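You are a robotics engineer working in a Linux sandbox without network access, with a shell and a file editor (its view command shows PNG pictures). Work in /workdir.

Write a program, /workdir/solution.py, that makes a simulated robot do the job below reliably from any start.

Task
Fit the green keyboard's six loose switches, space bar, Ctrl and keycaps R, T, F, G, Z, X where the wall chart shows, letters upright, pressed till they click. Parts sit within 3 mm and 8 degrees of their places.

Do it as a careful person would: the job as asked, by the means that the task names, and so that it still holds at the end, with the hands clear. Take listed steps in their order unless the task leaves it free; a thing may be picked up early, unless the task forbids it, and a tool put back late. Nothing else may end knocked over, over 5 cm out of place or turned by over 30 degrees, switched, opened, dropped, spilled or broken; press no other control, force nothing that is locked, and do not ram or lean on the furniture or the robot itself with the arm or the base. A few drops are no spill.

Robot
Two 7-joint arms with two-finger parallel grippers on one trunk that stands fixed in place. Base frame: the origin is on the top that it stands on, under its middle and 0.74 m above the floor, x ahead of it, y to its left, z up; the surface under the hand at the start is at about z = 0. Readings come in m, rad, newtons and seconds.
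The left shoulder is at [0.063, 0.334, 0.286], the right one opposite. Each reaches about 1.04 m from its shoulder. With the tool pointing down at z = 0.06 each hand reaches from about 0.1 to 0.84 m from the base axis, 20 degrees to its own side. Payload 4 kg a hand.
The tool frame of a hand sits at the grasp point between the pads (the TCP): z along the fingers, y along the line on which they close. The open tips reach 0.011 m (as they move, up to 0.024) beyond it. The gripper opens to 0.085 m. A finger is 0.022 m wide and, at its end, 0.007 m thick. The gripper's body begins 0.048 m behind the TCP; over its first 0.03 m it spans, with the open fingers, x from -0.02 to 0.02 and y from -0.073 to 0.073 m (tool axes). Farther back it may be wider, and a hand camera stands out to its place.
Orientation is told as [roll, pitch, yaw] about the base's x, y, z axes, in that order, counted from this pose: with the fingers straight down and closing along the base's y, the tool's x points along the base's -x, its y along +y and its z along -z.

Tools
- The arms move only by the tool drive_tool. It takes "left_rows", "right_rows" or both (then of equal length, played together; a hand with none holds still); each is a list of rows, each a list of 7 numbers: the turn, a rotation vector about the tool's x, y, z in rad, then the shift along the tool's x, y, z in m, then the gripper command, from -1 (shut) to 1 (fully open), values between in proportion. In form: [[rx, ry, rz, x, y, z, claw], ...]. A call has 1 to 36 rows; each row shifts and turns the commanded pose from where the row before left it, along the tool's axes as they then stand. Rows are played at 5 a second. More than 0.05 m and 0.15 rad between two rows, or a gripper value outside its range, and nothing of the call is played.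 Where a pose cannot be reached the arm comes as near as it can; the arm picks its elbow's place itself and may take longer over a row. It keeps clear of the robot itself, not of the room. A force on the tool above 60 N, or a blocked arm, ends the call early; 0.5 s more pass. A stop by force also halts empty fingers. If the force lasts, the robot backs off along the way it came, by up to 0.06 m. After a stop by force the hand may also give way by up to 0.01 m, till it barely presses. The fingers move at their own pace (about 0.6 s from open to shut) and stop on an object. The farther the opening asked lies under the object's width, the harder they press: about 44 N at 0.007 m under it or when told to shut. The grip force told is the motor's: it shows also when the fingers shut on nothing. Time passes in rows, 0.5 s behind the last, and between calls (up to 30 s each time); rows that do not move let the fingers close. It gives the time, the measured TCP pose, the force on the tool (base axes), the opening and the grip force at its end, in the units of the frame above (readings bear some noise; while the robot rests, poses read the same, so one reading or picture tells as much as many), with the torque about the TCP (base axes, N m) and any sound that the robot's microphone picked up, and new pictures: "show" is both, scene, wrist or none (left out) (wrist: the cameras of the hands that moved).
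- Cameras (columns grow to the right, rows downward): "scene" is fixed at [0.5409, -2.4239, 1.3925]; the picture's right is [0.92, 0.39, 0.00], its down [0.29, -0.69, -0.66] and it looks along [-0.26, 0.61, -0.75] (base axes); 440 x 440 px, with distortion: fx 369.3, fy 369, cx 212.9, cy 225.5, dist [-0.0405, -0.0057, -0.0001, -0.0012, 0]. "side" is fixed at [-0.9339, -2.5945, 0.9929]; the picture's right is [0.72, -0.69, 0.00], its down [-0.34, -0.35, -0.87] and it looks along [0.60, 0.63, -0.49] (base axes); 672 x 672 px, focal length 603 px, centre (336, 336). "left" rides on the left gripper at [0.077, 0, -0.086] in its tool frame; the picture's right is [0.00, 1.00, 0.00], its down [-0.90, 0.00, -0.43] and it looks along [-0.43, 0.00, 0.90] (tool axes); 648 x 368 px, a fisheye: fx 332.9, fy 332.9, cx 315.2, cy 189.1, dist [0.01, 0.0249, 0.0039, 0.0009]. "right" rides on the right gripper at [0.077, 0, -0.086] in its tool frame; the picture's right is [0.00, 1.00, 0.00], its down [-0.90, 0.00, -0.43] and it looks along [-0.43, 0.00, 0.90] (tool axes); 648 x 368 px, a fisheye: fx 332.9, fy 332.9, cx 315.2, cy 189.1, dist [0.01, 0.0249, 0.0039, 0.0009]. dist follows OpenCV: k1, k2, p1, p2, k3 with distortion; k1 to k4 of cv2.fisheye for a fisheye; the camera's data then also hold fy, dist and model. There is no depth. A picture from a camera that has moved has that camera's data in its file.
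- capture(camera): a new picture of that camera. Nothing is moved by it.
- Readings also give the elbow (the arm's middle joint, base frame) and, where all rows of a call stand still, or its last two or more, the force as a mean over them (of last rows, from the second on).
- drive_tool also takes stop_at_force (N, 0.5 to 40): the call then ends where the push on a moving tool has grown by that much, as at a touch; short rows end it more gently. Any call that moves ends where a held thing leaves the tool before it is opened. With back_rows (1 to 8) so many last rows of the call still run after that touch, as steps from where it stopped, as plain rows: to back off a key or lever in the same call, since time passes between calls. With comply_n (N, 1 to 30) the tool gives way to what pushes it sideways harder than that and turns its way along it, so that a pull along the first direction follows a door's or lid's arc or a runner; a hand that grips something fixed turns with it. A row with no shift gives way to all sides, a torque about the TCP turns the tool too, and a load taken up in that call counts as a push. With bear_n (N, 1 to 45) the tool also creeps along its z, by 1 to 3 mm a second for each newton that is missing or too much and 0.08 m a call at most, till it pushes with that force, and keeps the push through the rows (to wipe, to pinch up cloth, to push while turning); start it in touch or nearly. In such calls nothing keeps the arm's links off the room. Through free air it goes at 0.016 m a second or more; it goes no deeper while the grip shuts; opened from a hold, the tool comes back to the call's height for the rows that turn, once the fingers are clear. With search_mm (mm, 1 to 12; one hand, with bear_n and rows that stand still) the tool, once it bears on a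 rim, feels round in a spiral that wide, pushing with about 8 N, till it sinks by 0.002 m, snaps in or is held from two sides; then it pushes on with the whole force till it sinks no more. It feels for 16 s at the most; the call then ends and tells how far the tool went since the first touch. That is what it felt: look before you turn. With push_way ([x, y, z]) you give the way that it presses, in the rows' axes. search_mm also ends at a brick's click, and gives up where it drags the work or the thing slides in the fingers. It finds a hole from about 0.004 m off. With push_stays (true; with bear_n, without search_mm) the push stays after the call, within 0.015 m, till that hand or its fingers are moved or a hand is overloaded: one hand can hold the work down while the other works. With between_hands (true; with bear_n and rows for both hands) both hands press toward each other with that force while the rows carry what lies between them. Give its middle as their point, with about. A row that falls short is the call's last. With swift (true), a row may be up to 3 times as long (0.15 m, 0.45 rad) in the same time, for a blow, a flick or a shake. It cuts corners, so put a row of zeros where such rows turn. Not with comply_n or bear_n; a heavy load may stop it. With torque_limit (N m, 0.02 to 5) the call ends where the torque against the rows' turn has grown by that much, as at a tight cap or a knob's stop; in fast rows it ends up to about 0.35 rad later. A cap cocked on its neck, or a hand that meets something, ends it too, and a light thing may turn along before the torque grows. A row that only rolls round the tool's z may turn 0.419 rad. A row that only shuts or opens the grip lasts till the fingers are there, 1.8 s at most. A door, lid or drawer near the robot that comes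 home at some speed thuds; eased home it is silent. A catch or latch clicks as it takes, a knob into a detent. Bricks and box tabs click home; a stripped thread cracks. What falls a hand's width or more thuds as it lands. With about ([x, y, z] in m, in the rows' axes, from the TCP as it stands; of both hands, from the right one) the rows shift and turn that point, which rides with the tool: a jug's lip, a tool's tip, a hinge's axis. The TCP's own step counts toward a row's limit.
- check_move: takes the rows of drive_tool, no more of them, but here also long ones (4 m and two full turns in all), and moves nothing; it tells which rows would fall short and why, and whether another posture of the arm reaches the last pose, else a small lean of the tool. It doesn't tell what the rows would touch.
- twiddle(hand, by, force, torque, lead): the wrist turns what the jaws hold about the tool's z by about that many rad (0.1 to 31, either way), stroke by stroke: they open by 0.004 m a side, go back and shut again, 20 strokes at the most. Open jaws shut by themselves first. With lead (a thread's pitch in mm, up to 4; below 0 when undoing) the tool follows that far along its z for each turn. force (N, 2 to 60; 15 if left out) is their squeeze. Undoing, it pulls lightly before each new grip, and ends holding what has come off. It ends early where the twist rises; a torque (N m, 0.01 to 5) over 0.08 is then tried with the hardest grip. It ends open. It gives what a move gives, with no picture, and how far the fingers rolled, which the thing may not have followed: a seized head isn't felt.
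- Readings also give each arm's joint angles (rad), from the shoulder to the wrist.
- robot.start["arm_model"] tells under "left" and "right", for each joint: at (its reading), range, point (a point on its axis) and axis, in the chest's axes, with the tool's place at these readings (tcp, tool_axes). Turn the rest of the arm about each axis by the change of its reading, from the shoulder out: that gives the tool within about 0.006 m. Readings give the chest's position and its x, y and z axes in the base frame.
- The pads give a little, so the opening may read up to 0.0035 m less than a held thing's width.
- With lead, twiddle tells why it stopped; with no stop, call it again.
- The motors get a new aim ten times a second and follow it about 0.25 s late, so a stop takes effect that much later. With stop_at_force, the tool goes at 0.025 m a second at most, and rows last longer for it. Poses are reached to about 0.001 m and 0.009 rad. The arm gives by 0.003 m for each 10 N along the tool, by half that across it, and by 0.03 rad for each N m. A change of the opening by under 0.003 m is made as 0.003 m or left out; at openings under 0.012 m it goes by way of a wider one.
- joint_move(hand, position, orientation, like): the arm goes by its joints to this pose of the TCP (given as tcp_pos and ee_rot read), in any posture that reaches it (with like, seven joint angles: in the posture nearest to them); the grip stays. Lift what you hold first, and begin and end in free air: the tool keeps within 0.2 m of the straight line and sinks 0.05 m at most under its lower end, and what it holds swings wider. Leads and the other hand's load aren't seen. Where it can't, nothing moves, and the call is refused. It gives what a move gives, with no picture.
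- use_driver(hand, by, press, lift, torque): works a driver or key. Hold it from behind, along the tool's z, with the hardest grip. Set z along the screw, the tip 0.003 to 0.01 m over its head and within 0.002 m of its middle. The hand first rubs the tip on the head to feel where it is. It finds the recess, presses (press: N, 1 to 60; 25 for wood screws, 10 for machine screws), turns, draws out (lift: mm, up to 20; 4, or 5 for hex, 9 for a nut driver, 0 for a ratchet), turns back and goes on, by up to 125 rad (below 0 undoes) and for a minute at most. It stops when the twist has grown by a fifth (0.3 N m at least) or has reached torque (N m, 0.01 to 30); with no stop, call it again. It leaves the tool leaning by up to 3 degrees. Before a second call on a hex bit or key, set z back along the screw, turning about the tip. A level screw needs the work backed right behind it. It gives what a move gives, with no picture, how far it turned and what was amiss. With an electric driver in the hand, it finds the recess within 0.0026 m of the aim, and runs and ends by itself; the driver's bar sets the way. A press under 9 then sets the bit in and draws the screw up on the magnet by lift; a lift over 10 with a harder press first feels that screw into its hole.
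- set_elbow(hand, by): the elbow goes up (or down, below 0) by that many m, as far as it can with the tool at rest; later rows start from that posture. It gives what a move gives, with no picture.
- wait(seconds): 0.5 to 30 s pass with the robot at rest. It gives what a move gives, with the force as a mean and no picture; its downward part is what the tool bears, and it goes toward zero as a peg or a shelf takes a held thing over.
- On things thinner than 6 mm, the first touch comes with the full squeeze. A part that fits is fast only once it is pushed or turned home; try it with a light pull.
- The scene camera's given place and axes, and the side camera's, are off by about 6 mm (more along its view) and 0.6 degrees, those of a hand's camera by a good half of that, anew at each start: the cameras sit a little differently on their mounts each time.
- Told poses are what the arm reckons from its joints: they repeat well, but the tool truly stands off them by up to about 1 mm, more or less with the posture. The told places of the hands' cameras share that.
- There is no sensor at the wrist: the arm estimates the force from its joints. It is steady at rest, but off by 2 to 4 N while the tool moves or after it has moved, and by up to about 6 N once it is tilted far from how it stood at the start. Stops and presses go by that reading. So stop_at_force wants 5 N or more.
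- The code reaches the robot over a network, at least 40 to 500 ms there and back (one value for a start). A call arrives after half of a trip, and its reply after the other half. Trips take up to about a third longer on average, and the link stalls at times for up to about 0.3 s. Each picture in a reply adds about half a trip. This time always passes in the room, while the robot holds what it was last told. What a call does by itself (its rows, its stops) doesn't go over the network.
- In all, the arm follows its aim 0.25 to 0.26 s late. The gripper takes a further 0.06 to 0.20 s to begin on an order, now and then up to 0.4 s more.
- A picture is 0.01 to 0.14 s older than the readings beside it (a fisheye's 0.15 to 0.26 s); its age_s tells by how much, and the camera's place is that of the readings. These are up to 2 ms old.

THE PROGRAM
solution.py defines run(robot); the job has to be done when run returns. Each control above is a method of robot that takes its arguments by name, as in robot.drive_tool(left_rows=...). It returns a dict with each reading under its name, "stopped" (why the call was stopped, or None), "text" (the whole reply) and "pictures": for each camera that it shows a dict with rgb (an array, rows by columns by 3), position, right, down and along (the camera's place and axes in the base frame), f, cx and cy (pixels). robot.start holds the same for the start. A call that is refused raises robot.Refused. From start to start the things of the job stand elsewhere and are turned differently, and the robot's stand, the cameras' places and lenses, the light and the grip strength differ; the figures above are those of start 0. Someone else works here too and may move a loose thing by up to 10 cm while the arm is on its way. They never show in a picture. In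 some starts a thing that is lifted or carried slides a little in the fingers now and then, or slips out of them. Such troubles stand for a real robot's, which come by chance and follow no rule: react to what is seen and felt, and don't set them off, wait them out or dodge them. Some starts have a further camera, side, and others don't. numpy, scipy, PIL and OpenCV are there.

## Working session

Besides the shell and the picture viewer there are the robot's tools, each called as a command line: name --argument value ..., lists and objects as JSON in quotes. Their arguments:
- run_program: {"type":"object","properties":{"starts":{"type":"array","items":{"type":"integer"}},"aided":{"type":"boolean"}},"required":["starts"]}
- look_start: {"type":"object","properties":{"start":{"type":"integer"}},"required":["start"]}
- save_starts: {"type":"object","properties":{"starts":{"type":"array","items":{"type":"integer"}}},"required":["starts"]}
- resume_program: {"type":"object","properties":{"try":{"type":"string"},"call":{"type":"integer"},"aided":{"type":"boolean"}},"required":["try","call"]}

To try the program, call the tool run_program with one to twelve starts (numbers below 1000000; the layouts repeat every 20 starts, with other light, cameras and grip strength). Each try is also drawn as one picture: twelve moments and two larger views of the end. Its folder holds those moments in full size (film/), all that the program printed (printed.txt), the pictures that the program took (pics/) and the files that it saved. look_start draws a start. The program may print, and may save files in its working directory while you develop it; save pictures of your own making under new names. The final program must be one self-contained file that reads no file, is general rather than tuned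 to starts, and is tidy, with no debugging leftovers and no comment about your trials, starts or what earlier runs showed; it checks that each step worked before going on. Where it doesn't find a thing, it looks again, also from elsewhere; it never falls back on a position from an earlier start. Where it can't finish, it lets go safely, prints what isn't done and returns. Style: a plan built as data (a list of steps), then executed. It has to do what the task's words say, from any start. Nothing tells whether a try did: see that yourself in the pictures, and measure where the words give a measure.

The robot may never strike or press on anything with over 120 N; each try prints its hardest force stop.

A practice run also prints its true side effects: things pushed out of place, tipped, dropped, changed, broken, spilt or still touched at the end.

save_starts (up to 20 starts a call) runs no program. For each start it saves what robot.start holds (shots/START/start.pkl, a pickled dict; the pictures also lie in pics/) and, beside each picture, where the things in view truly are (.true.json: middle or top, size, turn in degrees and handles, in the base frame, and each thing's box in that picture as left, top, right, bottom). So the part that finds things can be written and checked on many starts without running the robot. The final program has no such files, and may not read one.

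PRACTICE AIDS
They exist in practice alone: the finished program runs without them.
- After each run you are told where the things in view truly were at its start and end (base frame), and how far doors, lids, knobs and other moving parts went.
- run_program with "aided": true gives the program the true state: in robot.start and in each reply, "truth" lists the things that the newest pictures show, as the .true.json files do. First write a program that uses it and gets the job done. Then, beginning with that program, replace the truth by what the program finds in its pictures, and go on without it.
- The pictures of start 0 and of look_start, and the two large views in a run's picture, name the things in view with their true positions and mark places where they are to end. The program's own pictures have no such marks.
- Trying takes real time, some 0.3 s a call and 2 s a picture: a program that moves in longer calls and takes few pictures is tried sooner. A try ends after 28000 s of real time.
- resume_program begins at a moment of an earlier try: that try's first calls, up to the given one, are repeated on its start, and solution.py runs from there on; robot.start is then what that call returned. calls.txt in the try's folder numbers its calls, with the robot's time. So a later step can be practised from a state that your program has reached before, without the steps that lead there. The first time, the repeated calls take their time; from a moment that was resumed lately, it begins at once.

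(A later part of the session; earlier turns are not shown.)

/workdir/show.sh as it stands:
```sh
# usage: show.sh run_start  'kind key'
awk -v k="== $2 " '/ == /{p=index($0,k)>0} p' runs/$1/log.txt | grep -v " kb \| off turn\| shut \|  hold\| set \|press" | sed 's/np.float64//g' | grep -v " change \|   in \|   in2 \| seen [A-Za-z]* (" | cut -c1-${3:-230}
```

run_program --starts '[151,161,162,178,160,163,103,107,112,114,115,116]' --aided true

```text
start 151: the program ran to its end; ended at 620 s after 335 calls; force stops 0; side effects: none; picture: runs/030_start151/film.png
truly, at the start (base frame, m): red key switch middle [0.36, 0.095, 0.01], turned -129.0 degrees; red key switch middle [0.358, 0.06, 0.01], turned -107.0 degrees; red key switch middle [0.357, 0.027, 0.01], turned -96.0 degrees; red key switch middle [0.393, 0.092, 0.01], turned -80.0 degrees; brown key switch middle [0.391, 0.061, 0.01], turned -83.0 degrees; brown key switch middle [0.389, 0.025, 0.01], turned -85.0 degrees; letter keycap middle [0.339, 0.262, 0.009], turned -73.0 degrees; letter keycap middle [0.336, 0.226, 0.009], turned -99.0 degrees; letter keycap middle [0.334, 0.193, 0.009], turned -78.0 degrees; letter keycap middle [0.374, 0.259, 0.009], turned -93.0 degrees; letter keycap middle [0.373, 0.224, 0.009], turned -77.0 degrees; letter keycap middle [0.368, 0.188, 0.009], turned -84.0 degrees; space bar middle [0.206, -0.15, 0.005], turned 56.0 degrees; control keycap middle [0.415, -0.033, 0.005], turned -72.0 degrees; kettle lid middle [0.561, 0.454, 0.215], turned to -0.0 degrees (shut 0.0, open 82.0); keycap middle [0.47, 0.02, 0.028], turned -81.0 degrees
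truly, at the end (base frame, m): red key switch middle [0.361, 0.095, 0.01], turned -129.0 degrees; red key switch middle [0.267, 0.079, 0.014], turned -87.0 degrees; red key switch middle [0.266, 0.098, 0.014], turned -87.0 degrees; red key switch middle [0.393, 0.092, 0.01], turned -80.0 degrees; brown key switch middle [0.391, 0.062, 0.01], turned -83.0 degrees; brown key switch middle [0.389, 0.025, 0.01], turned -85.0 degrees; letter keycap middle [0.241, 0.202, 0.028], turned -91.0 degrees; letter keycap middle [0.242, 0.183, 0.028], turned -87.0 degrees; letter keycap middle [0.222, 0.196, 0.028], turned -87.0 degrees; letter keycap middle [0.223, 0.177, 0.028], turned -87.0 degrees; letter keycap middle [0.2, 0.242, 0.028], turned -87.0 degrees; letter keycap middle [0.201, 0.223, 0.028], turned -87.0 degrees; space bar middle [0.206, -0.15, 0.005], turned 56.0 degrees; control keycap middle [0.415, -0.033, 0.005], turned -72.0 degrees; home key socket middle [0.271, 0.004, 0.007], slid to -0.0 (shut 0.0, open 0.0); page up key socket middle [0.252, 0.003, 0.007], slid to -0.0 (shut 0.0, open 0.0)
truly, parts that move: kettle lid turns from 0 (shut) to 82 (open) degrees: -0 at the start, -0 to -0 on the way, -0 at the end; desk fan vanes turns from 0 (shut) to 180 (open) degrees: 0 at the start, 0 to 0 on the way, 0 at the end; volume down button slides from 0 (shut) to 2 (open) mm: -0 at the start, -0 to -0 on the way, -0 at the end; page down key socket slides from 0 (shut) to 0 (open) mm: -0 at the start, -0 to -0 on the way, -0 at the end; page up key socket slides from 0 (shut) to 0 (open) mm: -0 at the start, -0 to -0 on the way, -0 at the end; back key socket slides from 0 (shut) to 0 (open) mm: -0 at the start, -0 to -0 on the way, -0 at the end; backslash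 key socket slides from 0 (shut) to 0 (open) mm: -0 at the start, -0 to -0 on the way, -0 at the end; quote key socket slides from 0 (shut) to 0 (open) mm: -0 at the start, -0 to -0 on the way, -0 at the end
All parts are fitted.

start 161: the program ran to its end; ended at 965 s after 622 calls; force stops 0; side effects: none; picture: runs/030_start161/film.png
truly, at the start (base frame, m): red key switch middle [0.394, 0.019, 0.01], turned -123.0 degrees; red key switch middle [0.395, -0.016, 0.01], turned -101.0 degrees; red key switch middle [0.399, -0.048, 0.01], turned -90.0 degrees; red key switch middle [0.426, 0.02, 0.01], turned -73.0 degrees; brown key switch middle [0.428, -0.011, 0.01], turned -76.0 degrees; brown key switch middle [0.43, -0.047, 0.01], turned -79.0 degrees; letter keycap middle [0.382, 0.187, 0.009], turned -65.0 degrees; letter keycap middle [0.383, 0.151, 0.009], turned -91.0 degrees; letter keycap middle [0.385, 0.118, 0.009], turned -70.0 degrees; letter keycap middle [0.416, 0.189, 0.009], turned -85.0 degrees; letter keycap middle [0.42, 0.154, 0.009], turned -70.0 degrees; letter keycap middle [0.42, 0.118, 0.009], turned -76.0 degrees; space bar middle [0.383, -0.214, 0.005], turned 96.0 degrees; control keycap middle [0.274, -0.163, 0.005], turned -98.0 degrees; kettle lid middle [0.611, 0.354, 0.215], turned to -0.0 degrees (shut 0.0, open 82.0); kettle middle [0.61, 0.326, 0.114], turned -90.0 degrees
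truly, at the end (base frame, m): red key switch middle [0.315, -0.005, 0.014], turned -87.0 degrees; red key switch middle [0.316, -0.024, 0.014], turned -87.0 degrees; red key switch middle [0.399, -0.048, 0.01], turned -90.0 degrees; red key switch middle [0.427, 0.02, 0.01], turned -73.0 degrees; brown key switch middle [0.428, -0.01, 0.01], turned -76.0 degrees; brown key switch middle [0.431, -0.047, 0.01], turned -79.0 degrees; letter keycap middle [0.291, 0.098, 0.028], turned -88.0 degrees; letter keycap middle [0.292, 0.079, 0.028], turned -87.0 degrees; letter keycap middle [0.272, 0.092, 0.028], turned -87.0 degrees; letter keycap middle [0.273, 0.073, 0.028], turned -88.0 degrees; letter keycap middle [0.251, 0.139, 0.028], turned -87.0 degrees; letter keycap middle [0.252, 0.12, 0.028], turned -87.0 degrees; space bar middle [0.383, -0.214, 0.005], turned 96.0 degrees; control keycap middle [0.274, -0.163, 0.005], turned -98.0 degrees; home key socket middle [0.32, -0.1, 0.007], slid to -0.0 (shut 0.0, open 0.0); page up key socket middle [0.301, -0.101, 0.007], slid to -0.0 (shut 0.0, open 0.0)
truly, parts that move: kettle lid turns from 0 (shut) to 82 (open) degrees: -0 at the start, -0 to -0 on the way, -0 at the end; home key socket slides from 0 (shut) to 0 (open) mm: -0 at the start, -0 to -0 on the way, -0 at the end; right key socket slides from 0 (shut) to 0 (open) mm: -0 at the start, -0 to -0 on the way, -0 at the end; end key socket slides from 0 (shut) to 0 (open) mm: -0 at the start, -0 to -0 on the way, -0 at the end; back key socket slides from 0 (shut) to 0 (open) mm: -0 at the start, -0 to -0 on the way, -0 at the end; backslash key socket slides from 0 (shut) to 0 (open) mm: -0 at the start, -0 to -0 on the way, -0 at the end; quote key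 socket slides from 0 (shut) to 0 (open) mm: -0 at the start, -0 to -0 on the way, -0 at the end; shift key socket slides from 0 (shut) to 0 (open) mm: -0 at the start, -0 to -0 on the way, -0 at the end
fit the F keycap: something is in the fingers' way
fit the G keycap: the jaws did not close on the part
All parts are fitted.

start 162: the program ran to its end; ended at 1033 s after 552 calls; force stops 0; side effects: none; picture: runs/030_start162/film.png
truly, at the start (base frame, m): red key switch middle [0.332, 0.058, 0.01], turned -121.0 degrees; red key switch middle [0.334, 0.023, 0.01], turned -100.0 degrees; red key switch middle [0.337, -0.009, 0.01], turned -89.0 degrees; red key switch middle [0.364, 0.059, 0.01], turned -72.0 degrees; brown key switch middle [0.366, 0.029, 0.01], turned -75.0 degrees; brown key switch middle [0.369, -0.007, 0.01], turned -77.0 degrees; letter keycap middle [0.341, 0.223, 0.009], turned -72.0 degrees; letter keycap middle [0.338, 0.187, 0.009], turned -98.0 degrees; letter keycap middle [0.337, 0.155, 0.009], turned -77.0 degrees; letter keycap middle [0.376, 0.221, 0.009], turned -92.0 degrees; letter keycap middle [0.375, 0.186, 0.009], turned -77.0 degrees; letter keycap middle [0.371, 0.15, 0.009], turned -83.0 degrees; space bar middle [0.264, -0.179, 0.005], turned 64.0 degrees; control keycap middle [0.188, -0.232, 0.005], turned -57.0 degrees; kettle lid middle [0.561, 0.404, 0.215], turned to -0.0 degrees (shut 0.0, open 82.0); kettle middle [0.56, 0.376, 0.114], turned -90.0 degrees
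truly, at the end (base frame, m): red key switch middle [0.336, 0.008, 0.012], turned 166.0 degrees; red key switch middle [0.266, 0.045, 0.014], turned -87.0 degrees; red key switch middle [0.341, -0.008, 0.01], turned -88.0 degrees; red key switch middle [0.367, 0.06, 0.01], turned -72.0 degrees; brown key switch middle [0.369, 0.03, 0.01], turned -75.0 degrees; brown key switch middle [0.372, -0.007, 0.01], turned -77.0 degrees; letter keycap middle [0.241, 0.148, 0.028], turned -88.0 degrees; letter keycap middle [0.242, 0.129, 0.028], turned -86.0 degrees; letter keycap middle [0.222, 0.142, 0.028], turned -87.0 degrees; letter keycap middle [0.223, 0.123, 0.028], turned -87.0 degrees; letter keycap middle [0.201, 0.189, 0.028], turned -86.0 degrees; letter keycap middle [0.202, 0.17, 0.028], turned -88.0 degrees; space bar middle [0.264, -0.179, 0.005], turned 64.0 degrees; control keycap middle [0.188, -0.232, 0.005], turned -57.0 degrees; home key socket middle [0.27, -0.05, 0.007], slid to -0.0 (shut 0.0, open 0.0); page up key socket middle [0.251, -0.051, 0.007], slid to -0.0 (shut 0.0, open 0.0)
truly, parts that move: kettle lid turns from 0 (shut) to 82 (open) degrees: -0 at the start, -0 to -0 on the way, -0 at the end; desk fan vanes turns from 0 (shut) to 180 (open) degrees: 0 at the start, 0 to 0 on the way, 0 at the end; page up key socket slides from 0 (shut) to 0 (open) mm: -0 at the start, -0 to -0 on the way, -0 at the end; page down key socket slides from 0 (shut) to 0 (open) mm: -0 at the start, -0 to -0 on the way, -0 at the end; switch stem slides from 0 (shut) to 3 (open) mm: -0 at the start, -0 to 3.2 on the way, -0 at the end; back key socket slides from 0 (shut) to 0 (open) mm: -0 at the start, -0 to -0 on the way, -0 at the end; backslash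 key socket slides from 0 (shut) to 0 (open) mm: -0 at the start, -0 to -0 on the way, -0 at the end; quote key socket slides from 0 (shut) to 0 (open) mm: -0 at the start, -0 to -0 on the way, -0 at the end
fit the red switch on -: the right arm stopped: stopped in row 4 (right hand): the held thing left the tool
fit the red switch on -: the jaws closed on nothing
fit the red switch on -: the jaws closed on nothing
fit the red switch on -: the fingers cannot get down the sides of the part
fit the red switch on -: the jaws closed on nothing
fit the red switch on -: the jaws closed on nothing
Not done: fit the red switch on -

start 178: the program ran to its end; ended at 615 s after 361 calls; force stops 0; side effects: none; picture: runs/030_start178/film.png
truly, at the start (base frame, m): red key switch middle [0.376, 0.145, 0.01], turned -125.0 degrees; red key switch middle [0.376, 0.11, 0.01], turned -103.0 degrees; red key switch middle [0.378, 0.078, 0.01], turned -92.0 degrees; red key switch middle [0.408, 0.145, 0.01], turned -75.0 degrees; brown key switch middle [0.409, 0.114, 0.01], turned -79.0 degrees; brown key switch middle [0.409, 0.078, 0.01], turned -81.0 degrees; letter keycap middle [0.379, 0.301, 0.009], turned -63.0 degrees; letter keycap middle [0.382, 0.265, 0.009], turned -89.0 degrees; letter keycap middle [0.385, 0.233, 0.009], turned -68.0 degrees; letter keycap middle [0.414, 0.304, 0.009], turned -83.0 degrees; letter keycap middle [0.418, 0.269, 0.009], turned -68.0 degrees; letter keycap middle [0.42, 0.233, 0.009], turned -74.0 degrees; space bar middle [0.303, -0.205, 0.005], turned -21.0 degrees; control keycap middle [0.223, -0.022, 0.005], turned 141.0 degrees; kettle lid middle [0.611, 0.504, 0.215], turned to -0.0 degrees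 (shut 0.0, open 82.0); mug middle [0.375, 0.455, 0.048], turned -105.0 degrees
truly, at the end (base frame, m): red key switch middle [0.377, 0.143, 0.01], turned -125.0 degrees; red key switch middle [0.316, 0.125, 0.014], turned -87.0 degrees; red key switch middle [0.315, 0.144, 0.014], turned -87.0 degrees; red key switch middle [0.409, 0.142, 0.01], turned -76.0 degrees; brown key switch middle [0.409, 0.112, 0.01], turned -79.0 degrees; brown key switch middle [0.41, 0.076, 0.01], turned -81.0 degrees; letter keycap middle [0.291, 0.248, 0.028], turned -91.0 degrees; letter keycap middle [0.292, 0.229, 0.028], turned -87.0 degrees; letter keycap middle [0.272, 0.242, 0.028], turned -88.0 degrees; letter keycap middle [0.273, 0.223, 0.028], turned -88.0 degrees; letter keycap middle [0.251, 0.288, 0.028], turned -89.0 degrees; letter keycap middle [0.252, 0.269, 0.028], turned -87.0 degrees; space bar middle [0.303, -0.205, 0.005], turned -21.0 degrees; control keycap middle [0.223, -0.022, 0.005], turned 141.0 degrees; home key socket middle [0.32, 0.049, 0.007], slid to -0.0 (shut 0.0, open 0.0); page up key socket middle [0.301, 0.048, 0.007], slid to -0.0 (shut 0.0, open 0.0)
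truly, parts that move: kettle lid turns from 0 (shut) to 82 (open) degrees: -0 at the start, -0 to -0 on the way, -0 at the end; home key socket slides from 0 (shut) to 0 (open) mm: -0 at the start, -0 to -0 on the way, -0 at the end; page up key socket slides from 0 (shut) to 0 (open) mm: -0 at the start, -0 to -0 on the way, -0 at the end; volume down button slides from 0 (shut) to 2 (open) mm: -0 at the start, -0 to -0 on the way, -0 at the end; channel down button slides from 0 (shut) to 2 (open) mm: -0 at the start, -0 to -0 on the way, -0 at the end; right key socket slides from 0 (shut) to 0 (open) mm: -0 at the start, -0 to -0 on the way, -0 at the end; end key socket slides from 0 (shut) to 0 (open) mm: -0 at the start, -0 to -0 on the way, -0 at the end; comma key socket slides from 0 (shut) to 0 (open) mm: -0 at the start, -0 to -0 on the way, -0 at the end
All parts are fitted.

start 160: the program ran to its end; ended at 544 s after 356 calls; force stops 0; side effects: none; picture: runs/030_start160/film.png
truly, at the start (base frame, m): red key switch middle [0.388, 0.069, 0.01], turned -118.0 degrees; red key switch middle [0.392, 0.035, 0.01], turned -96.0 degrees; red key switch middle [0.398, 0.003, 0.01], turned -85.0 degrees; red key switch middle [0.42, 0.073, 0.01], turned -69.0 degrees; brown key switch middle [0.424, 0.043, 0.01], turned -72.0 degrees; brown key switch middle [0.429, 0.007, 0.01], turned -74.0 degrees; letter keycap middle [0.384, 0.22, 0.009], turned -73.0 degrees; letter keycap middle [0.38, 0.184, 0.009], turned -99.0 degrees; letter keycap middle [0.379, 0.152, 0.009], turned -78.0 degrees; letter keycap middle [0.419, 0.217, 0.009], turned -93.0 degrees; letter keycap middle [0.417, 0.182, 0.009], turned -77.0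 degrees; letter keycap middle [0.413, 0.146, 0.009], turned -84.0 degrees; space bar middle [0.442, -0.115, 0.005], turned -39.0 degrees; control keycap middle [0.331, -0.145, 0.005], turned 2.0 degrees; kettle lid middle [0.611, 0.405, 0.215], turned to -0.0 degrees (shut 0.0, open 82.0); mug middle [0.375, 0.355, 0.048], turned -105.0 degrees
truly, at the end (base frame, m): red key switch middle [0.316, 0.026, 0.014], turned -87.0 degrees; red key switch middle [0.315, 0.045, 0.014], turned -87.0 degrees; red key switch middle [0.398, 0.003, 0.01], turned -85.0 degrees; red key switch middle [0.421, 0.073, 0.01], turned -69.0 degrees; brown key switch middle [0.425, 0.043, 0.01], turned -72.0 degrees; brown key switch middle [0.43, 0.007, 0.01], turned -74.0 degrees; letter keycap middle [0.291, 0.148, 0.028], turned -88.0 degrees; letter keycap middle [0.292, 0.129, 0.028], turned -87.0 degrees; letter keycap middle [0.272, 0.143, 0.028], turned -87.0 degrees; letter keycap middle [0.273, 0.124, 0.028], turned -88.0 degrees; letter keycap middle [0.251, 0.189, 0.028], turned -87.0 degrees; letter keycap middle [0.252, 0.17, 0.028], turned -88.0 degrees; space bar middle [0.442, -0.115, 0.005], turned -39.0 degrees; control keycap middle [0.331, -0.145, 0.005], turned 2.0 degrees; home key socket middle [0.32, -0.05, 0.007], slid to -0.0 (shut 0.0, open 0.0); page up key socket middle [0.301, -0.051, 0.007], slid to -0.0 (shut 0.0, open 0.0)
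truly, parts that move: kettle lid turns from 0 (shut) to 82 (open) degrees: -0 at the start, -0 to -0 on the way, -0 at the end; desk fan vanes turns from 0 (shut) to 180 (open) degrees: 0 at the start, 0 to 0 on the way, 0 at the end; right key socket slides from 0 (shut) to 0 (open) mm: -0 at the start, -0 to -0 on the way, -0 at the end; end key socket slides from 0 (shut) to 0 (open) mm: -0 at the start, -0 to -0 on the way, -0 at the end; back key socket slides from 0 (shut) to 0 (open) mm: -0 at the start, -0 to -0 on the way, -0 at the end; backslash key socket slides from 0 (shut) to 0 (open) mm: -0 at the start, -0 to -0 on the way, -0 at the end; quote key socket slides from 0 (shut) to 0 (open) mm: -0 at the start, -0 to -0 on the way, -0 at the end; close bracket key socket slides from 0 (shut) to 0 (open) mm: -0 at the start, -0 to -0 on the way, -0 at the end
fit the R keycap: something is in the fingers' way
All parts are fitted.

start 163: the program ran to its end; ended at 1515 s after 851 calls; force stops 0; side effects: none; picture: runs/030_start163/film.png
truly, at the start (base frame, m): red key switch middle [0.387, -0.013, 0.01], turned -133.0 degrees; red key switch middle [0.383, -0.047, 0.01], turned -111.0 degrees; red key switch middle [0.38, -0.079, 0.01], turned -100.0 degrees; red key switch middle [0.419, -0.017, 0.01], turned -83.0 degrees; brown key switch middle [0.416, -0.048, 0.01], turned -86.0 degrees; brown key switch middle [0.411, -0.084, 0.01], turned -89.0 degrees; letter keycap middle [0.392, 0.18, 0.009], turned -69.0 degrees; letter keycap middle [0.392, 0.144, 0.009], turned -95.0 degrees; letter keycap middle [0.392, 0.112, 0.009], turned -73.0 degrees; letter keycap middle [0.427, 0.18, 0.009], turned -89.0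 degrees; letter keycap middle [0.429, 0.145, 0.009], turned -73.0 degrees; letter keycap middle [0.427, 0.109, 0.009], turned -80.0 degrees; space bar middle [0.216, -0.218, 0.005], turned 51.0 degrees; control keycap middle [0.356, -0.191, 0.005], turned 108.0 degrees; kettle lid middle [0.611, 0.355, 0.215], turned to -0.0 degrees (shut 0.0, open 82.0); kettle switch middle [0.513, 0.303, 0.038], turned to 0.0 degrees (shut 0.0, open 14.0)
truly, at the end (base frame, m): red key switch middle [0.315, -0.024, 0.014], turned -87.0 degrees; red key switch middle [0.314, -0.005, 0.014], turned 3.0 degrees; red key switch middle [0.38, -0.079, 0.01], turned -100.0 degrees; red key switch middle [0.419, -0.017, 0.01], turned -83.0 degrees; brown key switch middle [0.416, -0.047, 0.01], turned -86.0 degrees; brown key switch middle [0.412, -0.084, 0.01], turned -89.0 degrees; letter keycap middle [0.29, 0.098, 0.028], turned -87.0 degrees; letter keycap middle [0.291, 0.079, 0.028], turned -88.0 degrees; letter keycap middle [0.271, 0.093, 0.028], turned -87.0 degrees; letter keycap middle [0.272, 0.074, 0.028], turned -83.0 degrees; letter keycap middle [0.25, 0.139, 0.028], turned -87.0 degrees; letter keycap middle [0.251, 0.12, 0.028], turned -88.0 degrees; space bar middle [0.216, -0.218, 0.005], turned 51.0 degrees; control keycap middle [0.356, -0.191, 0.005], turned 108.0 degrees; home key socket middle [0.318, -0.1, 0.007], slid to -0.0 (shut 0.0, open 0.0); page up key socket middle [0.299, -0.101, 0.007], slid to -0.0 (shut 0.0, open 0.0)
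truly, parts that move: kettle lid turns from 0 (shut) to 82 (open) degrees: -0 at the start, -0 to -0 on the way, -0 at the end; kettle switch turns from 0 (shut) to 14 (open) degrees: 0 at the start, 0 to 0 on the way, 0 at the end; home key socket slides from 0 (shut) to 0 (open) mm: -0 at the start, -0 to -0 on the way, -0 at the end; right key socket slides from 0 (shut) to 0 (open) mm: -0 at the start, -0 to -0 on the way, -0 at the end; end key socket slides from 0 (shut) to 0 (open) mm: -0 at the start, -0 to -0 on the way, -0 at the end; back key socket slides from 0 (shut) to 0 (open) mm: -0 at the start, -0 to -0 on the way, -0 at the end; backslash key socket slides from 0 (shut) to 0 (open) mm: -0 at the start, -0 to -0 on the way, -0 at the end; quote key socket slides from 0 (shut) to 0 (open) mm: -0 at the start, -0 to -0 on the way, -0 at the end
fit the R keycap: the right arm stopped: stopped in row 9 (right hand): the held thing left the tool
fit the red switch on 0: the right arm stopped: stopped in row 6 (right hand): the held thing left the tool
fit the red switch on 0: the right arm stopped: stopped in row 2 (right hand): the held thing left the tool
fit the red switch on 0: the right arm stopped: stopped in row 2 (right hand): the held thing left the tool
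fit the red switch on 0: the right arm stopped: stopped in row 2 (right hand): the held thing left the tool
All parts are fitted.

start 103: the program ran to its end; ended at 655 s after 328 calls; force stops 0; side effects: none; picture: runs/030_start103/film.png
truly, at the start (base frame, m): red key switch middle [0.387, -0.013, 0.01], turned -133.0 degrees; red key switch middle [0.383, -0.047, 0.01], turned -111.0 degrees; red key switch middle [0.38, -0.079, 0.01], turned -100.0 degrees; red key switch middle [0.419, -0.017, 0.01], turned -83.0 degrees; brown key switch middle [0.416, -0.048, 0.01], turned -86.0 degrees; brown key switch middle [0.411, -0.084, 0.01], turned -89.0 degrees; letter keycap middle [0.393, 0.18, 0.009], turned -69.0 degrees; letter keycap middle [0.392, 0.144, 0.009], turned -95.0 degrees; letter keycap middle [0.392, 0.111, 0.009], turned -74.0 degrees; letter keycap middle [0.427, 0.18, 0.009], turned -89.0 degrees; letter keycap middle [0.429, 0.145, 0.009], turned -73.0 degrees; letter keycap middle [0.427, 0.109, 0.009], turned -80.0 degrees; space bar middle [0.216, -0.218, 0.005], turned 51.0 degrees; control keycap middle [0.356, -0.191, 0.005], turned 108.0 degrees; mug middle [0.375, 0.305, 0.048], turned -105.0 degrees; kettle lid middle [0.611, 0.354, 0.215], turned to -0.0 degrees (shut 0.0, open 82.0)
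truly, at the end (base frame, m): red key switch middle [0.315, -0.025, 0.014], turned -87.0 degrees; red key switch middle [0.315, -0.006, 0.014], turned -87.0 degrees; red key switch middle [0.38, -0.079, 0.01], turned -100.0 degrees; red key switch middle [0.42, -0.017, 0.01], turned -83.0 degrees; brown key switch middle [0.416, -0.047, 0.01], turned -86.0 degrees; brown key switch middle [0.412, -0.083, 0.01], turned -89.0 degrees; letter keycap middle [0.291, 0.098, 0.028], turned -88.0 degrees; letter keycap middle [0.292, 0.079, 0.028], turned -87.0 degrees; letter keycap middle [0.272, 0.092, 0.028], turned -88.0 degrees; letter keycap middle [0.273, 0.073, 0.028], turned -87.0 degrees; letter keycap middle [0.251, 0.139, 0.028], turned -88.0 degrees; letter keycap middle [0.252, 0.12, 0.028], turned -89.0 degrees; space bar middle [0.216, -0.218, 0.005], turned 51.0 degrees; control keycap middle [0.356, -0.191, 0.005], turned 108.0 degrees; home key socket middle [0.319, -0.1, 0.007], slid to -0.0 (shut 0.0, open 0.0); page up key socket middle [0.3, -0.101, 0.007], slid to -0.0 (shut 0.0, open 0.0)
truly, parts that move: kettle lid turns from 0 (shut) to 82 (open) degrees: -0 at the start, -0 to -0 on the way, -0 at the end; home key socket slides from 0 (shut) to 0 (open) mm: -0 at the start, -0 to -0 on the way, -0 at the end; right key socket slides from 0 (shut) to 0 (open) mm: -0 at the start, -0 to -0 on the way, -0 at the end; end key socket slides from 0 (shut) to 0 (open) mm: -0 at the start, -0 to -0 on the way, -0 at the end; back key socket slides from 0 (shut) to 0 (open) mm: -0 at the start, -0 to -0 on the way, -0 at the end; backslash key socket slides from 0 (shut) to 0 (open) mm: -0 at the start, -0 to -0 on the way, -0 at the end; quote key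 socket slides from 0 (shut) to 0 (open) mm: -0 at the start, -0 to -0 on the way, -0 at the end; close bracket key socket slides from 0 (shut) to 0 (open) mm: -0 at the start, -0 to -0 on the way, -0 at the end
All parts are fitted.

start 107: the program ran to its end; ended at 513 s after 322 calls; force stops 0; side effects: none; picture: runs/030_start107/film.png
truly, at the start (base frame, m): red key switch middle [0.35, 0.025, 0.01], turned -121.0 degrees; red key switch middle [0.352, -0.009, 0.01], turned -99.0 degrees; red key switch middle [0.356, -0.042, 0.01], turned -88.0 degrees; red key switch middle [0.382, 0.027, 0.01], turned -72.0 degrees; brown key switch middle [0.385, -0.004, 0.01], turned -75.0 degrees; brown key switch middle [0.388, -0.04, 0.01], turned -77.0 degrees; letter keycap middle [0.326, 0.186, 0.009], turned -69.0 degrees; letter keycap middle [0.325, 0.15, 0.009], turned -95.0 degrees; letter keycap middle [0.325, 0.118, 0.009], turned -74.0 degrees; letter keycap middle [0.361, 0.186, 0.009], turned -89.0 degrees; letter keycap middle [0.362, 0.151, 0.009], turned -74.0 degrees; letter keycap middle [0.36, 0.115, 0.009], turned -80.0 degrees; space bar middle [0.21, -0.184, 0.005], turned 88.0 degrees; control keycap middle [0.335, -0.101, 0.005], turned 112.0 degrees; kettle lid middle [0.561, 0.405, 0.215], turned to -0.0 degrees (shut 0.0, open 82.0); lid middle [0.66, 0.2, 0.21], turned -90.0 degrees
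truly, at the end (base frame, m): red key switch middle [0.265, 0.045, 0.014], turned -87.0 degrees; red key switch middle [0.266, 0.026, 0.014], turned -87.0 degrees; red key switch middle [0.356, -0.042, 0.01], turned -88.0 degrees; red key switch middle [0.382, 0.027, 0.01], turned -72.0 degrees; brown key switch middle [0.385, -0.003, 0.01], turned -75.0 degrees; brown key switch middle [0.388, -0.04, 0.01], turned -77.0 degrees; letter keycap middle [0.241, 0.148, 0.028], turned -88.0 degrees; letter keycap middle [0.242, 0.129, 0.028], turned -87.0 degrees; letter keycap middle [0.222, 0.142, 0.028], turned -89.0 degrees; letter keycap middle [0.223, 0.123, 0.028], turned -88.0 degrees; letter keycap middle [0.201, 0.189, 0.028], turned -88.0 degrees; letter keycap middle [0.202, 0.17, 0.028], turned -88.0 degrees; space bar middle [0.21, -0.184, 0.005], turned 88.0 degrees; control keycap middle [0.335, -0.101, 0.005], turned 112.0 degrees; home key socket middle [0.27, -0.05, 0.007], slid to -0.0 (shut 0.0, open 0.0); page up key socket middle [0.251, -0.051, 0.007], slid to -0.0 (shut 0.0, open 0.0)
truly, parts that move: kettle lid turns from 0 (shut) to 82 (open) degrees: -0 at the start, -0 to -0 on the way, -0 at the end; desk fan vanes turns from 0 (shut) to 180 (open) degrees: 0 at the start, 0 to 0 on the way, 0 at the end; page down key socket slides from 0 (shut) to 0 (open) mm: -0 at the start, -0 to -0 on the way, -0 at the end; page up key socket slides from 0 (shut) to 0 (open) mm: -0 at the start, -0 to -0 on the way, -0 at the end; switch stem slides from 0 (shut) to 3 (open) mm: -0 at the start, -0 to 3.2 on the way, -0 at the end; back key socket slides from 0 (shut) to 0 (open) mm: -0 at the start, -0 to -0 on the way, -0 at the end; home key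 socket slides from 0 (shut) to 0 (open) mm: -0 at the start, -0 to -0 on the way, -0 at the end; quote key socket slides from 0 (shut) to 0 (open) mm: -0 at the start, -0 to -0 on the way, -0 at the end
All parts are fitted.

start 112: the program ran to its end; ended at 504 s after 335 calls; force stops 0; side effects: none; picture: runs/030_start112/film.png
truly, at the start (base frame, m): red key switch middle [0.336, 0.031, 0.01], turned -123.0 degrees; red key switch middle [0.337, -0.004, 0.01], turned -102.0 degrees; red key switch middle [0.339, -0.036, 0.01], turned -91.0 degrees; red key switch middle [0.368, 0.031, 0.01], turned -74.0 degrees; brown key switch middle [0.369, 0.0, 0.01], turned -77.0 degrees; brown key switch middle [0.371, -0.036, 0.01], turned -79.0 degrees; letter keycap middle [0.338, 0.173, 0.009], turned -69.0 degrees; letter keycap middle [0.337, 0.137, 0.009], turned -94.0 degrees; letter keycap middle [0.338, 0.105, 0.009], turned -73.0 degrees; letter keycap middle [0.373, 0.173, 0.009], turned -89.0 degrees; letter keycap middle [0.374, 0.138, 0.009], turned -73.0 degrees; letter keycap middle [0.373, 0.102, 0.009], turned -79.0 degrees; space bar middle [0.222, -0.207, 0.005], turned -157.0 degrees; control keycap middle [0.176, -0.128, 0.005], turned -36.0 degrees; kettle lid middle [0.561, 0.404, 0.215], turned to -0.0 degrees (shut 0.0, open 82.0); lid middle [0.66, 0.2, 0.21], turned -90.0 degrees
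truly, at the end (base frame, m): red key switch middle [0.336, 0.032, 0.01], turned -124.0 degrees; red key switch middle [0.265, 0.044, 0.014], turned -87.0 degrees; red key switch middle [0.265, 0.025, 0.014], turned -87.0 degrees; red key switch middle [0.368, 0.032, 0.01], turned -74.0 degrees; brown key switch middle [0.369, 0.002, 0.01], turned -77.0 degrees; brown key switch middle [0.371, -0.034, 0.01], turned -80.0 degrees; letter keycap middle [0.241, 0.148, 0.028], turned -87.0 degrees; letter keycap middle [0.242, 0.129, 0.028], turned -87.0 degrees; letter keycap middle [0.222, 0.142, 0.028], turned -88.0 degrees; letter keycap middle [0.223, 0.123, 0.028], turned -88.0 degrees; letter keycap middle [0.201, 0.189, 0.028], turned -88.0 degrees; letter keycap middle [0.202, 0.17, 0.028], turned -88.0 degrees; space bar middle [0.222, -0.207, 0.005], turned -157.0 degrees; control keycap middle [0.176, -0.128, 0.005], turned -36.0 degrees; home key socket middle [0.269, -0.051, 0.007], slid to -0.0 (shut 0.0, open 0.0); page up key socket middle [0.25, -0.052, 0.007], slid to -0.0 (shut 0.0, open 0.0)
truly, parts that move: kettle lid turns from 0 (shut) to 82 (open) degrees: -0 at the start, -0 to -0 on the way, -0 at the end; desk fan vanes turns from 0 (shut) to 180 (open) degrees: 0 at the start, 0 to 0 on the way, 0 at the end; page up key socket slides from 0 (shut) to 0 (open) mm: -0 at the start, -0 to -0 on the way, -0 at the end; page down key socket slides from 0 (shut) to 0 (open) mm: -0 at the start, -0 to -0 on the way, -0 at the end; back key socket slides from 0 (shut) to 0 (open) mm: -0 at the start, -0 to -0 on the way, -0 at the end; backslash key socket slides from 0 (shut) to 0 (open) mm: -0 at the start, -0 to -0 on the way, -0 at the end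; quote key socket slides from 0 (shut) to 0 (open) mm: -0 at the start, -0 to -0 on the way, -0 at the end; shift key socket slides from 0 (shut) to 0 (open) mm: -0 at the start, -0 to -0 on the way, -0 at the end
All parts are fitted.

start 114: the program ran to its end; ended at 586 s after 337 calls; force stops 0; side effects: none; picture: runs/030_start114/film.png
truly, at the start (base frame, m): red key switch middle [0.388, 0.019, 0.01], turned -118.0 degrees; red key switch middle [0.392, -0.015, 0.01], turned -96.0 degrees; red key switch middle [0.398, -0.047, 0.01], turned -85.0 degrees; red key switch middle [0.42, 0.023, 0.01], turned -69.0 degrees; brown key switch middle [0.424, -0.008, 0.01], turned -72.0 degrees; brown key switch middle [0.429, -0.044, 0.01], turned -74.0 degrees; letter keycap middle [0.381, 0.169, 0.009], turned -70.0 degrees; letter keycap middle [0.379, 0.133, 0.009], turned -96.0 degrees; letter keycap middle [0.379, 0.101, 0.009], turned -75.0 degrees; letter keycap middle [0.416, 0.168, 0.009], turned -90.0 degrees; letter keycap middle [0.416, 0.133, 0.009], turned -75.0 degrees; letter keycap middle [0.414, 0.097, 0.009], turned -81.0 degrees; space bar middle [0.349, -0.217, 0.005], turned 128.0 degrees; control keycap middle [0.365, -0.129, 0.005], turned 86.0 degrees; kettle lid middle [0.611, 0.354, 0.215], turned to -0.0 degrees (shut 0.0, open 82.0); keycap middle [0.52, -0.08, 0.028], turned -81.0 degrees
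truly, at the end (base frame, m): red key switch middle [0.315, -0.005, 0.014], turned -87.0 degrees; red key switch middle [0.316, -0.024, 0.014], turned -87.0 degrees; red key switch middle [0.398, -0.047, 0.01], turned -85.0 degrees; red key switch middle [0.42, 0.023, 0.01], turned -69.0 degrees; brown key switch middle [0.425, -0.007, 0.01], turned -72.0 degrees; brown key switch middle [0.43, -0.043, 0.01], turned -74.0 degrees; letter keycap middle [0.291, 0.098, 0.028], turned -88.0 degrees; letter keycap middle [0.292, 0.079, 0.028], turned -86.0 degrees; letter keycap middle [0.272, 0.092, 0.028], turned -87.0 degrees; letter keycap middle [0.273, 0.073, 0.028], turned -87.0 degrees; letter keycap middle [0.251, 0.139, 0.028], turned -87.0 degrees; letter keycap middle [0.252, 0.12, 0.028], turned -88.0 degrees; space bar middle [0.349, -0.217, 0.005], turned 128.0 degrees; control keycap middle [0.365, -0.129, 0.005], turned 86.0 degrees; home key socket middle [0.32, -0.1, 0.007], slid to -0.0 (shut 0.0, open 0.0); page up key socket middle [0.301, -0.101, 0.007], slid to -0.0 (shut 0.0, open 0.0)
truly, parts that move: kettle lid turns from 0 (shut) to 82 (open) degrees: -0 at the start, -0 to -0 on the way, -0 at the end; home key socket slides from 0 (shut) to 0 (open) mm: -0 at the start, -0 to -0 on the way, -0 at the end; right key socket slides from 0 (shut) to 0 (open) mm: -0 at the start, -0 to -0 on the way, -0 at the end; end key socket slides from 0 (shut) to 0 (open) mm: -0 at the start, -0 to -0 on the way, -0 at the end; back key socket slides from 0 (shut) to 0 (open) mm: -0 at the start, -0 to -0 on the way, -0 at the end; backslash key socket slides from 0 (shut) to 0 (open) mm: -0 at the start, -0 to -0 on the way, -0 at the end; quote key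 socket slides from 0 (shut) to 0 (open) mm: -0 at the start, -0 to -0 on the way, -0 at the end; shift key socket slides from 0 (shut) to 0 (open) mm: -0 at the start, -0 to -0 on the way, -0 at the end
All parts are fitted.

start 115: the program ran to its end; ended at 517 s after 342 calls; force stops 0; side effects: none; picture: runs/030_start115/film.png
truly, at the start (base frame, m): red key switch middle [0.4, -0.013, 0.01], turned -132.0 degrees; red key switch middle [0.396, -0.048, 0.01], turned -110.0 degrees; red key switch middle [0.394, -0.08, 0.01], turned -99.0 degrees; red key switch middle [0.433, -0.018, 0.01], turned -83.0 degrees; brown key switch middle [0.429, -0.048, 0.01], turned -86.0 degrees; brown key switch middle [0.425, -0.084, 0.01], turned -88.0 degrees; letter keycap middle [0.389, 0.162, 0.009], turned -73.0 degrees; letter keycap middle [0.386, 0.126, 0.009], turned -99.0 degrees; letter keycap middle [0.384, 0.093, 0.009], turned -78.0 degrees; letter keycap middle [0.424, 0.159, 0.009], turned -93.0 degrees; letter keycap middle [0.423, 0.124, 0.009], turned -77.0 degrees; letter keycap middle [0.418, 0.088, 0.009], turned -84.0 degrees; space bar middle [0.287, -0.212, 0.005], turned 65.0 degrees; control keycap middle [0.324, -0.347, 0.005], turned 83.0 degrees; keycap middle [0.52, -0.08, 0.028], turned -81.0 degrees; keycap middle [0.515, -0.05, 0.028], turned -81.0 degrees
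truly, at the end (base frame, m): red key switch middle [0.316, -0.024, 0.014], turned -87.0 degrees; red key switch middle [0.315, -0.005, 0.014], turned -87.0 degrees; red key switch middle [0.394, -0.08, 0.01], turned -99.0 degrees; red key switch middle [0.433, -0.018, 0.01], turned -83.0 degrees; brown key switch middle [0.429, -0.048, 0.01], turned -86.0 degrees; brown key switch middle [0.426, -0.084, 0.01], turned -88.0 degrees; letter keycap middle [0.291, 0.098, 0.028], turned -88.0 degrees; letter keycap middle [0.292, 0.079, 0.028], turned -88.0 degrees; letter keycap middle [0.272, 0.092, 0.028], turned -88.0 degrees; letter keycap middle [0.273, 0.073, 0.028], turned -88.0 degrees; letter keycap middle [0.251, 0.139, 0.028], turned -87.0 degrees; letter keycap middle [0.252, 0.12, 0.028], turned -88.0 degrees; space bar middle [0.287, -0.212, 0.005], turned 65.0 degrees; control keycap middle [0.324, -0.347, 0.005], turned 83.0 degrees; home key socket middle [0.32, -0.1, 0.007], slid to -0.0 (shut 0.0, open 0.0); page up key socket middle [0.301, -0.101, 0.007], slid to -0.0 (shut 0.0, open 0.0)
truly, parts that move: home key socket slides from 0 (shut) to 0 (open) mm: -0 at the start, -0 to -0 on the way, -0 at the end; right key socket slides from 0 (shut) to 0 (open) mm: -0 at the start, -0 to -0 on the way, -0 at the end; end key socket slides from 0 (shut) to 0 (open) mm: -0 at the start, -0 to -0 on the way, -0 at the end; back key socket slides from 0 (shut) to 0 (open) mm: -0 at the start, -0 to -0 on the way, -0 at the end; backslash key socket slides from 0 (shut) to 0 (open) mm: -0 at the start, -0 to -0 on the way, -0 at the end; quote key socket slides from 0 (shut) to 0 (open) mm: -0 at the start, -0 to -0 on the way, -0 at the end; shift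 key socket slides from 0 (shut) to 0 (open) mm: -0 at the start, -0 to -0 on the way, -0 at the end; switch stem slides from 0 (shut) to 3 (open) mm: -0 at the start, -0 to -0 on the way, -0 at the end
All parts are fitted.

start 116: the program ran to its end; ended at 720 s after 393 calls; force stops 0; side effects: none; picture: runs/030_start116/film.png
truly, at the start (base frame, m): red key switch middle [0.339, 0.054, 0.01], turned -119.0 degrees; red key switch middle [0.342, 0.02, 0.01], turned -97.0 degrees; red key switch middle [0.347, -0.012, 0.01], turned -86.0 degrees; red key switch middle [0.371, 0.057, 0.01], turned -70.0 degrees; brown key switch middle [0.374, 0.027, 0.01], turned -73.0 degrees; brown key switch middle [0.379, -0.009, 0.01], turned -75.0 degrees; letter keycap middle [0.339, 0.207, 0.009], turned -69.0 degrees; letter keycap middle [0.338, 0.171, 0.009], turned -95.0 degrees; letter keycap middle [0.339, 0.139, 0.009], turned -74.0 degrees; letter keycap middle [0.374, 0.207, 0.009], turned -89.0 degrees; letter keycap middle [0.375, 0.172, 0.009], turned -73.0 degrees; letter keycap middle [0.373, 0.136, 0.009], turned -80.0 degrees; space bar middle [0.243, -0.214, 0.005], turned -173.0 degrees; control keycap middle [0.352, -0.099, 0.005], turned 109.0 degrees; kettle lid middle [0.561, 0.405, 0.215], turned to -0.0 degrees (shut 0.0, open 82.0); kettle middle [0.56, 0.377, 0.114], turned -90.0 degrees
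truly, at the end (base frame, m): red key switch middle [0.265, 0.045, 0.014], turned -87.0 degrees; red key switch middle [0.266, 0.026, 0.014], turned -87.0 degrees; red key switch middle [0.348, -0.012, 0.01], turned -86.0 degrees; red key switch middle [0.371, 0.058, 0.01], turned -70.0 degrees; brown key switch middle [0.375, 0.027, 0.01], turned -73.0 degrees; brown key switch middle [0.379, -0.009, 0.01], turned -75.0 degrees; letter keycap middle [0.241, 0.148, 0.028], turned -87.0 degrees; letter keycap middle [0.242, 0.129, 0.028], turned -87.0 degrees; letter keycap middle [0.222, 0.142, 0.028], turned -87.0 degrees; letter keycap middle [0.223, 0.123, 0.028], turned -86.0 degrees; letter keycap middle [0.201, 0.189, 0.028], turned -88.0 degrees; letter keycap middle [0.202, 0.17, 0.028], turned -87.0 degrees; space bar middle [0.243, -0.214, 0.005], turned -173.0 degrees; control keycap middle [0.352, -0.099, 0.005], turned 109.0 degrees; home key socket middle [0.27, -0.05, 0.007], slid to -0.0 (shut 0.0, open 0.0); page up key socket middle [0.251, -0.051, 0.007], slid to -0.0 (shut 0.0, open 0.0)
truly, parts that move: kettle lid turns from 0 (shut) to 82 (open) degrees: -0 at the start, -0 to -0 on the way, -0 at the end; desk fan vanes turns from 0 (shut) to 180 (open) degrees: 0 at the start, 0 to 0 on the way, 0 at the end; page down key socket slides from 0 (shut) to 0 (open) mm: -0 at the start, -0 to -0 on the way, -0 at the end; page up key socket slides from 0 (shut) to 0 (open) mm: -0 at the start, -0 to -0 on the way, -0 at the end; switch stem slides from 0 (shut) to 3 (open) mm: -0 at the start, -0 to 3.2 on the way, -0 at the end; back key socket slides from 0 (shut) to 0 (open) mm: -0 at the start, -0 to -0 on the way, -0 at the end; home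 key socket slides from 0 (shut) to 0 (open) mm: -0 at the start, -0 to -0 on the way, -0 at the end; quote key socket slides from 0 (shut) to 0 (open) mm: -0 at the start, -0 to -0 on the way, -0 at the end
fit the R keycap: the right arm stopped: stopped in row 3 (right hand): the held thing left the tool
All parts are fitted.
```

```bash
cd /workdir; grep -h "in2" runs/030_*/log.txt | awk '{$1="";print}' | cut -c1-70 | column -c 200 | head -30; grep -h "TROUBLE" -B4 runs/030_start16[01]/log.txt | cut -c1-200; sh show.sh 030_start162 'red -' 260
```

```text
#11  pick R turn 0.0 clear -0.9 [-2.4 -0.8 -3.2]
#11  drag [-90.   0.  -4.] clear [0.8 3.1] [ 2.2 -7.2 -2.4] [ 7.  -0.5  0. ] [-0.4 -5.  -3.2]
#12   in [-0.4  0.4 -0.7] [ 0.4 -0.2 -0. ] 1.3
#12   in2 [ 1.1  0.1 -1.6] 16.8 [1.  0.8 6.4]
#12 TROUBLE something is in the fingers' way [390.5 215.8  11.3] 
--
#20  pick F turn -0.0 clear -0.9 [ 0.   0.  -3.2]
#20  drag [-0.  0. -4.] clear [1.3 3.9] [ 2.4  0.8 -2.4] [-0.2  4.   0. ] [ 2.5  0.2 -4.2]
#21   in [-0.2 -0.   0. ] [-0.4 -0.3  0.2] 0.6
#21   in2 [-0.5  0.2 -1.8] 17.3 [0.5 0.1 5.8]
#21 TROUBLE something is in the fingers' way [387.5 123.7  11.2] 
--
#26  drag [-90.   0.   4.] clear [1.3 3.9] [ 0.1  0.  -2.4] [-5.  -0.3  0. ] [ 0.   0.  -4.2]
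#27   in [-0.   0.6 -0.2] [ 0.3 -0.2 -0.1] 0.9
#27   in2 [-0.1 -0.4  0.2] 16.7 [ 0.7  1.5 -1.4]
#27   shut [ 0.1 -0.1 -1.1] 12.7 0.1
#27 TROUBLE the jaws did not close on the part [411.7 190.3  10.3] 
#41 == red - 0 463.4
#42  pick red turn 0.0 clear 1.5 [ 4.3 -2.6 -2.9]
#43 TROUBLE the right arm stopped: stopped in row 4 (right hand): the held thing left the tool; the commanded pose is now the measured one [300.3  42.3  34.6] 
#43 == red - 1 490.6
#50  lumps [300.  42.  35.] [([360.0, 35.0, 11.0], 0.16)] [('red k', [335.0, 8.0, 12.0], 141)]
#57  lumps [420.  42.  35.] [([360.0, 35.0, 11.0], 0.16)] [('red k', [335.0, 8.0, 12.0], 141)]
#64  lumps [180.  42.  35.] [([360.0, 35.0, 11.0], 0.16), ([163.0, -16.0, 5.0], 0.18)] [('red k', [335.0, 8.0, 12.0], 141)]
#65   upright? [360.3  35.3  14.8] ('brown', 0.86) [('red k', [364.0, 60.0, 10.0], -72.0, 0), ('brown', [366.0, 29.0, 10.0], -75.0, 0)]
#66   upright? [163.3 -15.7  10.8] None []
#66  salvage [163.3 -15.7   4.5] 1.68 [8.2 8.2] [160.4 -16.    1.2] []
#68   grab [-0.3  0.4  0. ] [6. 0. 0.] 32.3 8.5 False
#68 TROUBLE the jaws closed on nothing [160.1 -15.6   1.2] 
#68 == red - 2 603.1
#75  lumps [300.  42.  35.] [] [('red k', [335.0, 8.0, 12.0], 141)]
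#82  lumps [420.  42.  35.] [] [('red k', [335.0, 8.0, 12.0], 141)]
#89  lumps [180.  42.  35.] [([164.0, 25.0, 11.0], 0.22)] [('red k', [335.0, 8.0, 12.0], 141)]
#90   upright? [164.3  25.3  10.8] None []
#90  salvage [164.3  25.3  10.5] 1.47 [8.2 8.2] [155.4  26.2   1.2] []
#92   grab [ 0.4  0.4 -0.9] [-6.  0.  0.] 32.3 8.2 False
#92 TROUBLE the jaws closed on nothing [155.8  26.6   0.3] 
#92 == red - 3 716.8
#99  lumps [300.  42.  35.] [([330.0, 13.0, 18.0], 0.25), ([322.0, 68.0, 18.0], 0.17)] [('red k', [335.0, 8.0, 12.0], 141)]
#106  lumps [420.  42.  35.] [([330.0, 13.0, 18.0], 0.25), ([322.0, 68.0, 18.0], 0.17)] [('red k', [335.0, 8.0, 12.0], 141)]
#113  lumps [180.  42.  35.] [([330.0, 13.0, 18.0], 0.25), ([322.0, 68.0, 18.0], 0.17)] [('red k', [335.0, 8.0, 12.0], 141)]
#114  salvage [330.3  13.3  18. ] 2.51 [8.2 8.2] [330.3  13.3  19.2] [('red k', [335.0, 8.0, 12.0], 175.0, 141), ('red k', [338.0, -9.0, 10.0], -89.0, 0)]
#114 TROUBLE the fingers cannot get down the sides of the part [385.4  13.9  50.3] 
#114 == red - 4 795.9
#121  lumps [300.  42.  35.] [([333.0, 10.0, 21.0], 0.22), ([284.0, 67.0, 20.0], 0.18)] [('red k', [335.0, 8.0, 12.0], 141)]
#128  lumps [420.  42.  35.] [([333.0, 10.0, 21.0], 0.22), ([284.0, 67.0, 20.0], 0.18)] [('red k', [335.0, 8.0, 12.0], 141)]
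#135  lumps [180.  42.  35.] [([333.0, 10.0, 21.0], 0.22), ([284.0, 67.0, 20.0], 0.18)] [('red k', [335.0, 8.0, 12.0], 141)]
#136   upright? [333.3  10.3  14.8] None [('red k', [335.0, 8.0, 12.0], 175.0, 141), ('red k', [338.0, -9.0, 10.0], -89.0, 0)]
#136  salvage [333.3  10.3  21. ] 1.33 [8.2 8.2] [335.5  19.   13.2] [('red k', [335.0, 8.0, 12.0], 175.0, 141), ('red k', [338.0, -9.0, 10.0], -89.0, 0)]
#138   grab [-0.4  1.1  2.4] [-104.    0.    0.] 22.3 8.2 False
#138 TROUBLE the jaws closed on nothing [335.1  20.1  15.6] 
#138 == red - 5 910.2
#145  lumps [300.  42.  35.] [([295.0, -12.0, 22.0], 0.2)] [('red k', [336.0, 8.0, 12.0], 141)]
#152  lumps [420.  42.  35.] [([295.0, -12.0, 22.0], 0.2)] [('red k', [336.0, 8.0, 12.0], 141)]
#159  lumps [180.  42.  35.] [([295.0, -12.0, 22.0], 0.2)] [('red k', [336.0, 8.0, 12.0], 141)]
#160   upright? [295.3 -11.7  10.8] None []
#160  salvage [295.3 -11.7  22.5] 0.07 [8.2 8.2] [298.3 -11.5   1.2] []
#162   grab [ 0.1 -0.2 -0.4] [4. 0. 0.] 32.3 8.5 False
#162 TROUBLE the jaws closed on nothing [298.4 -11.7   0.8] bash: column: command not found
```

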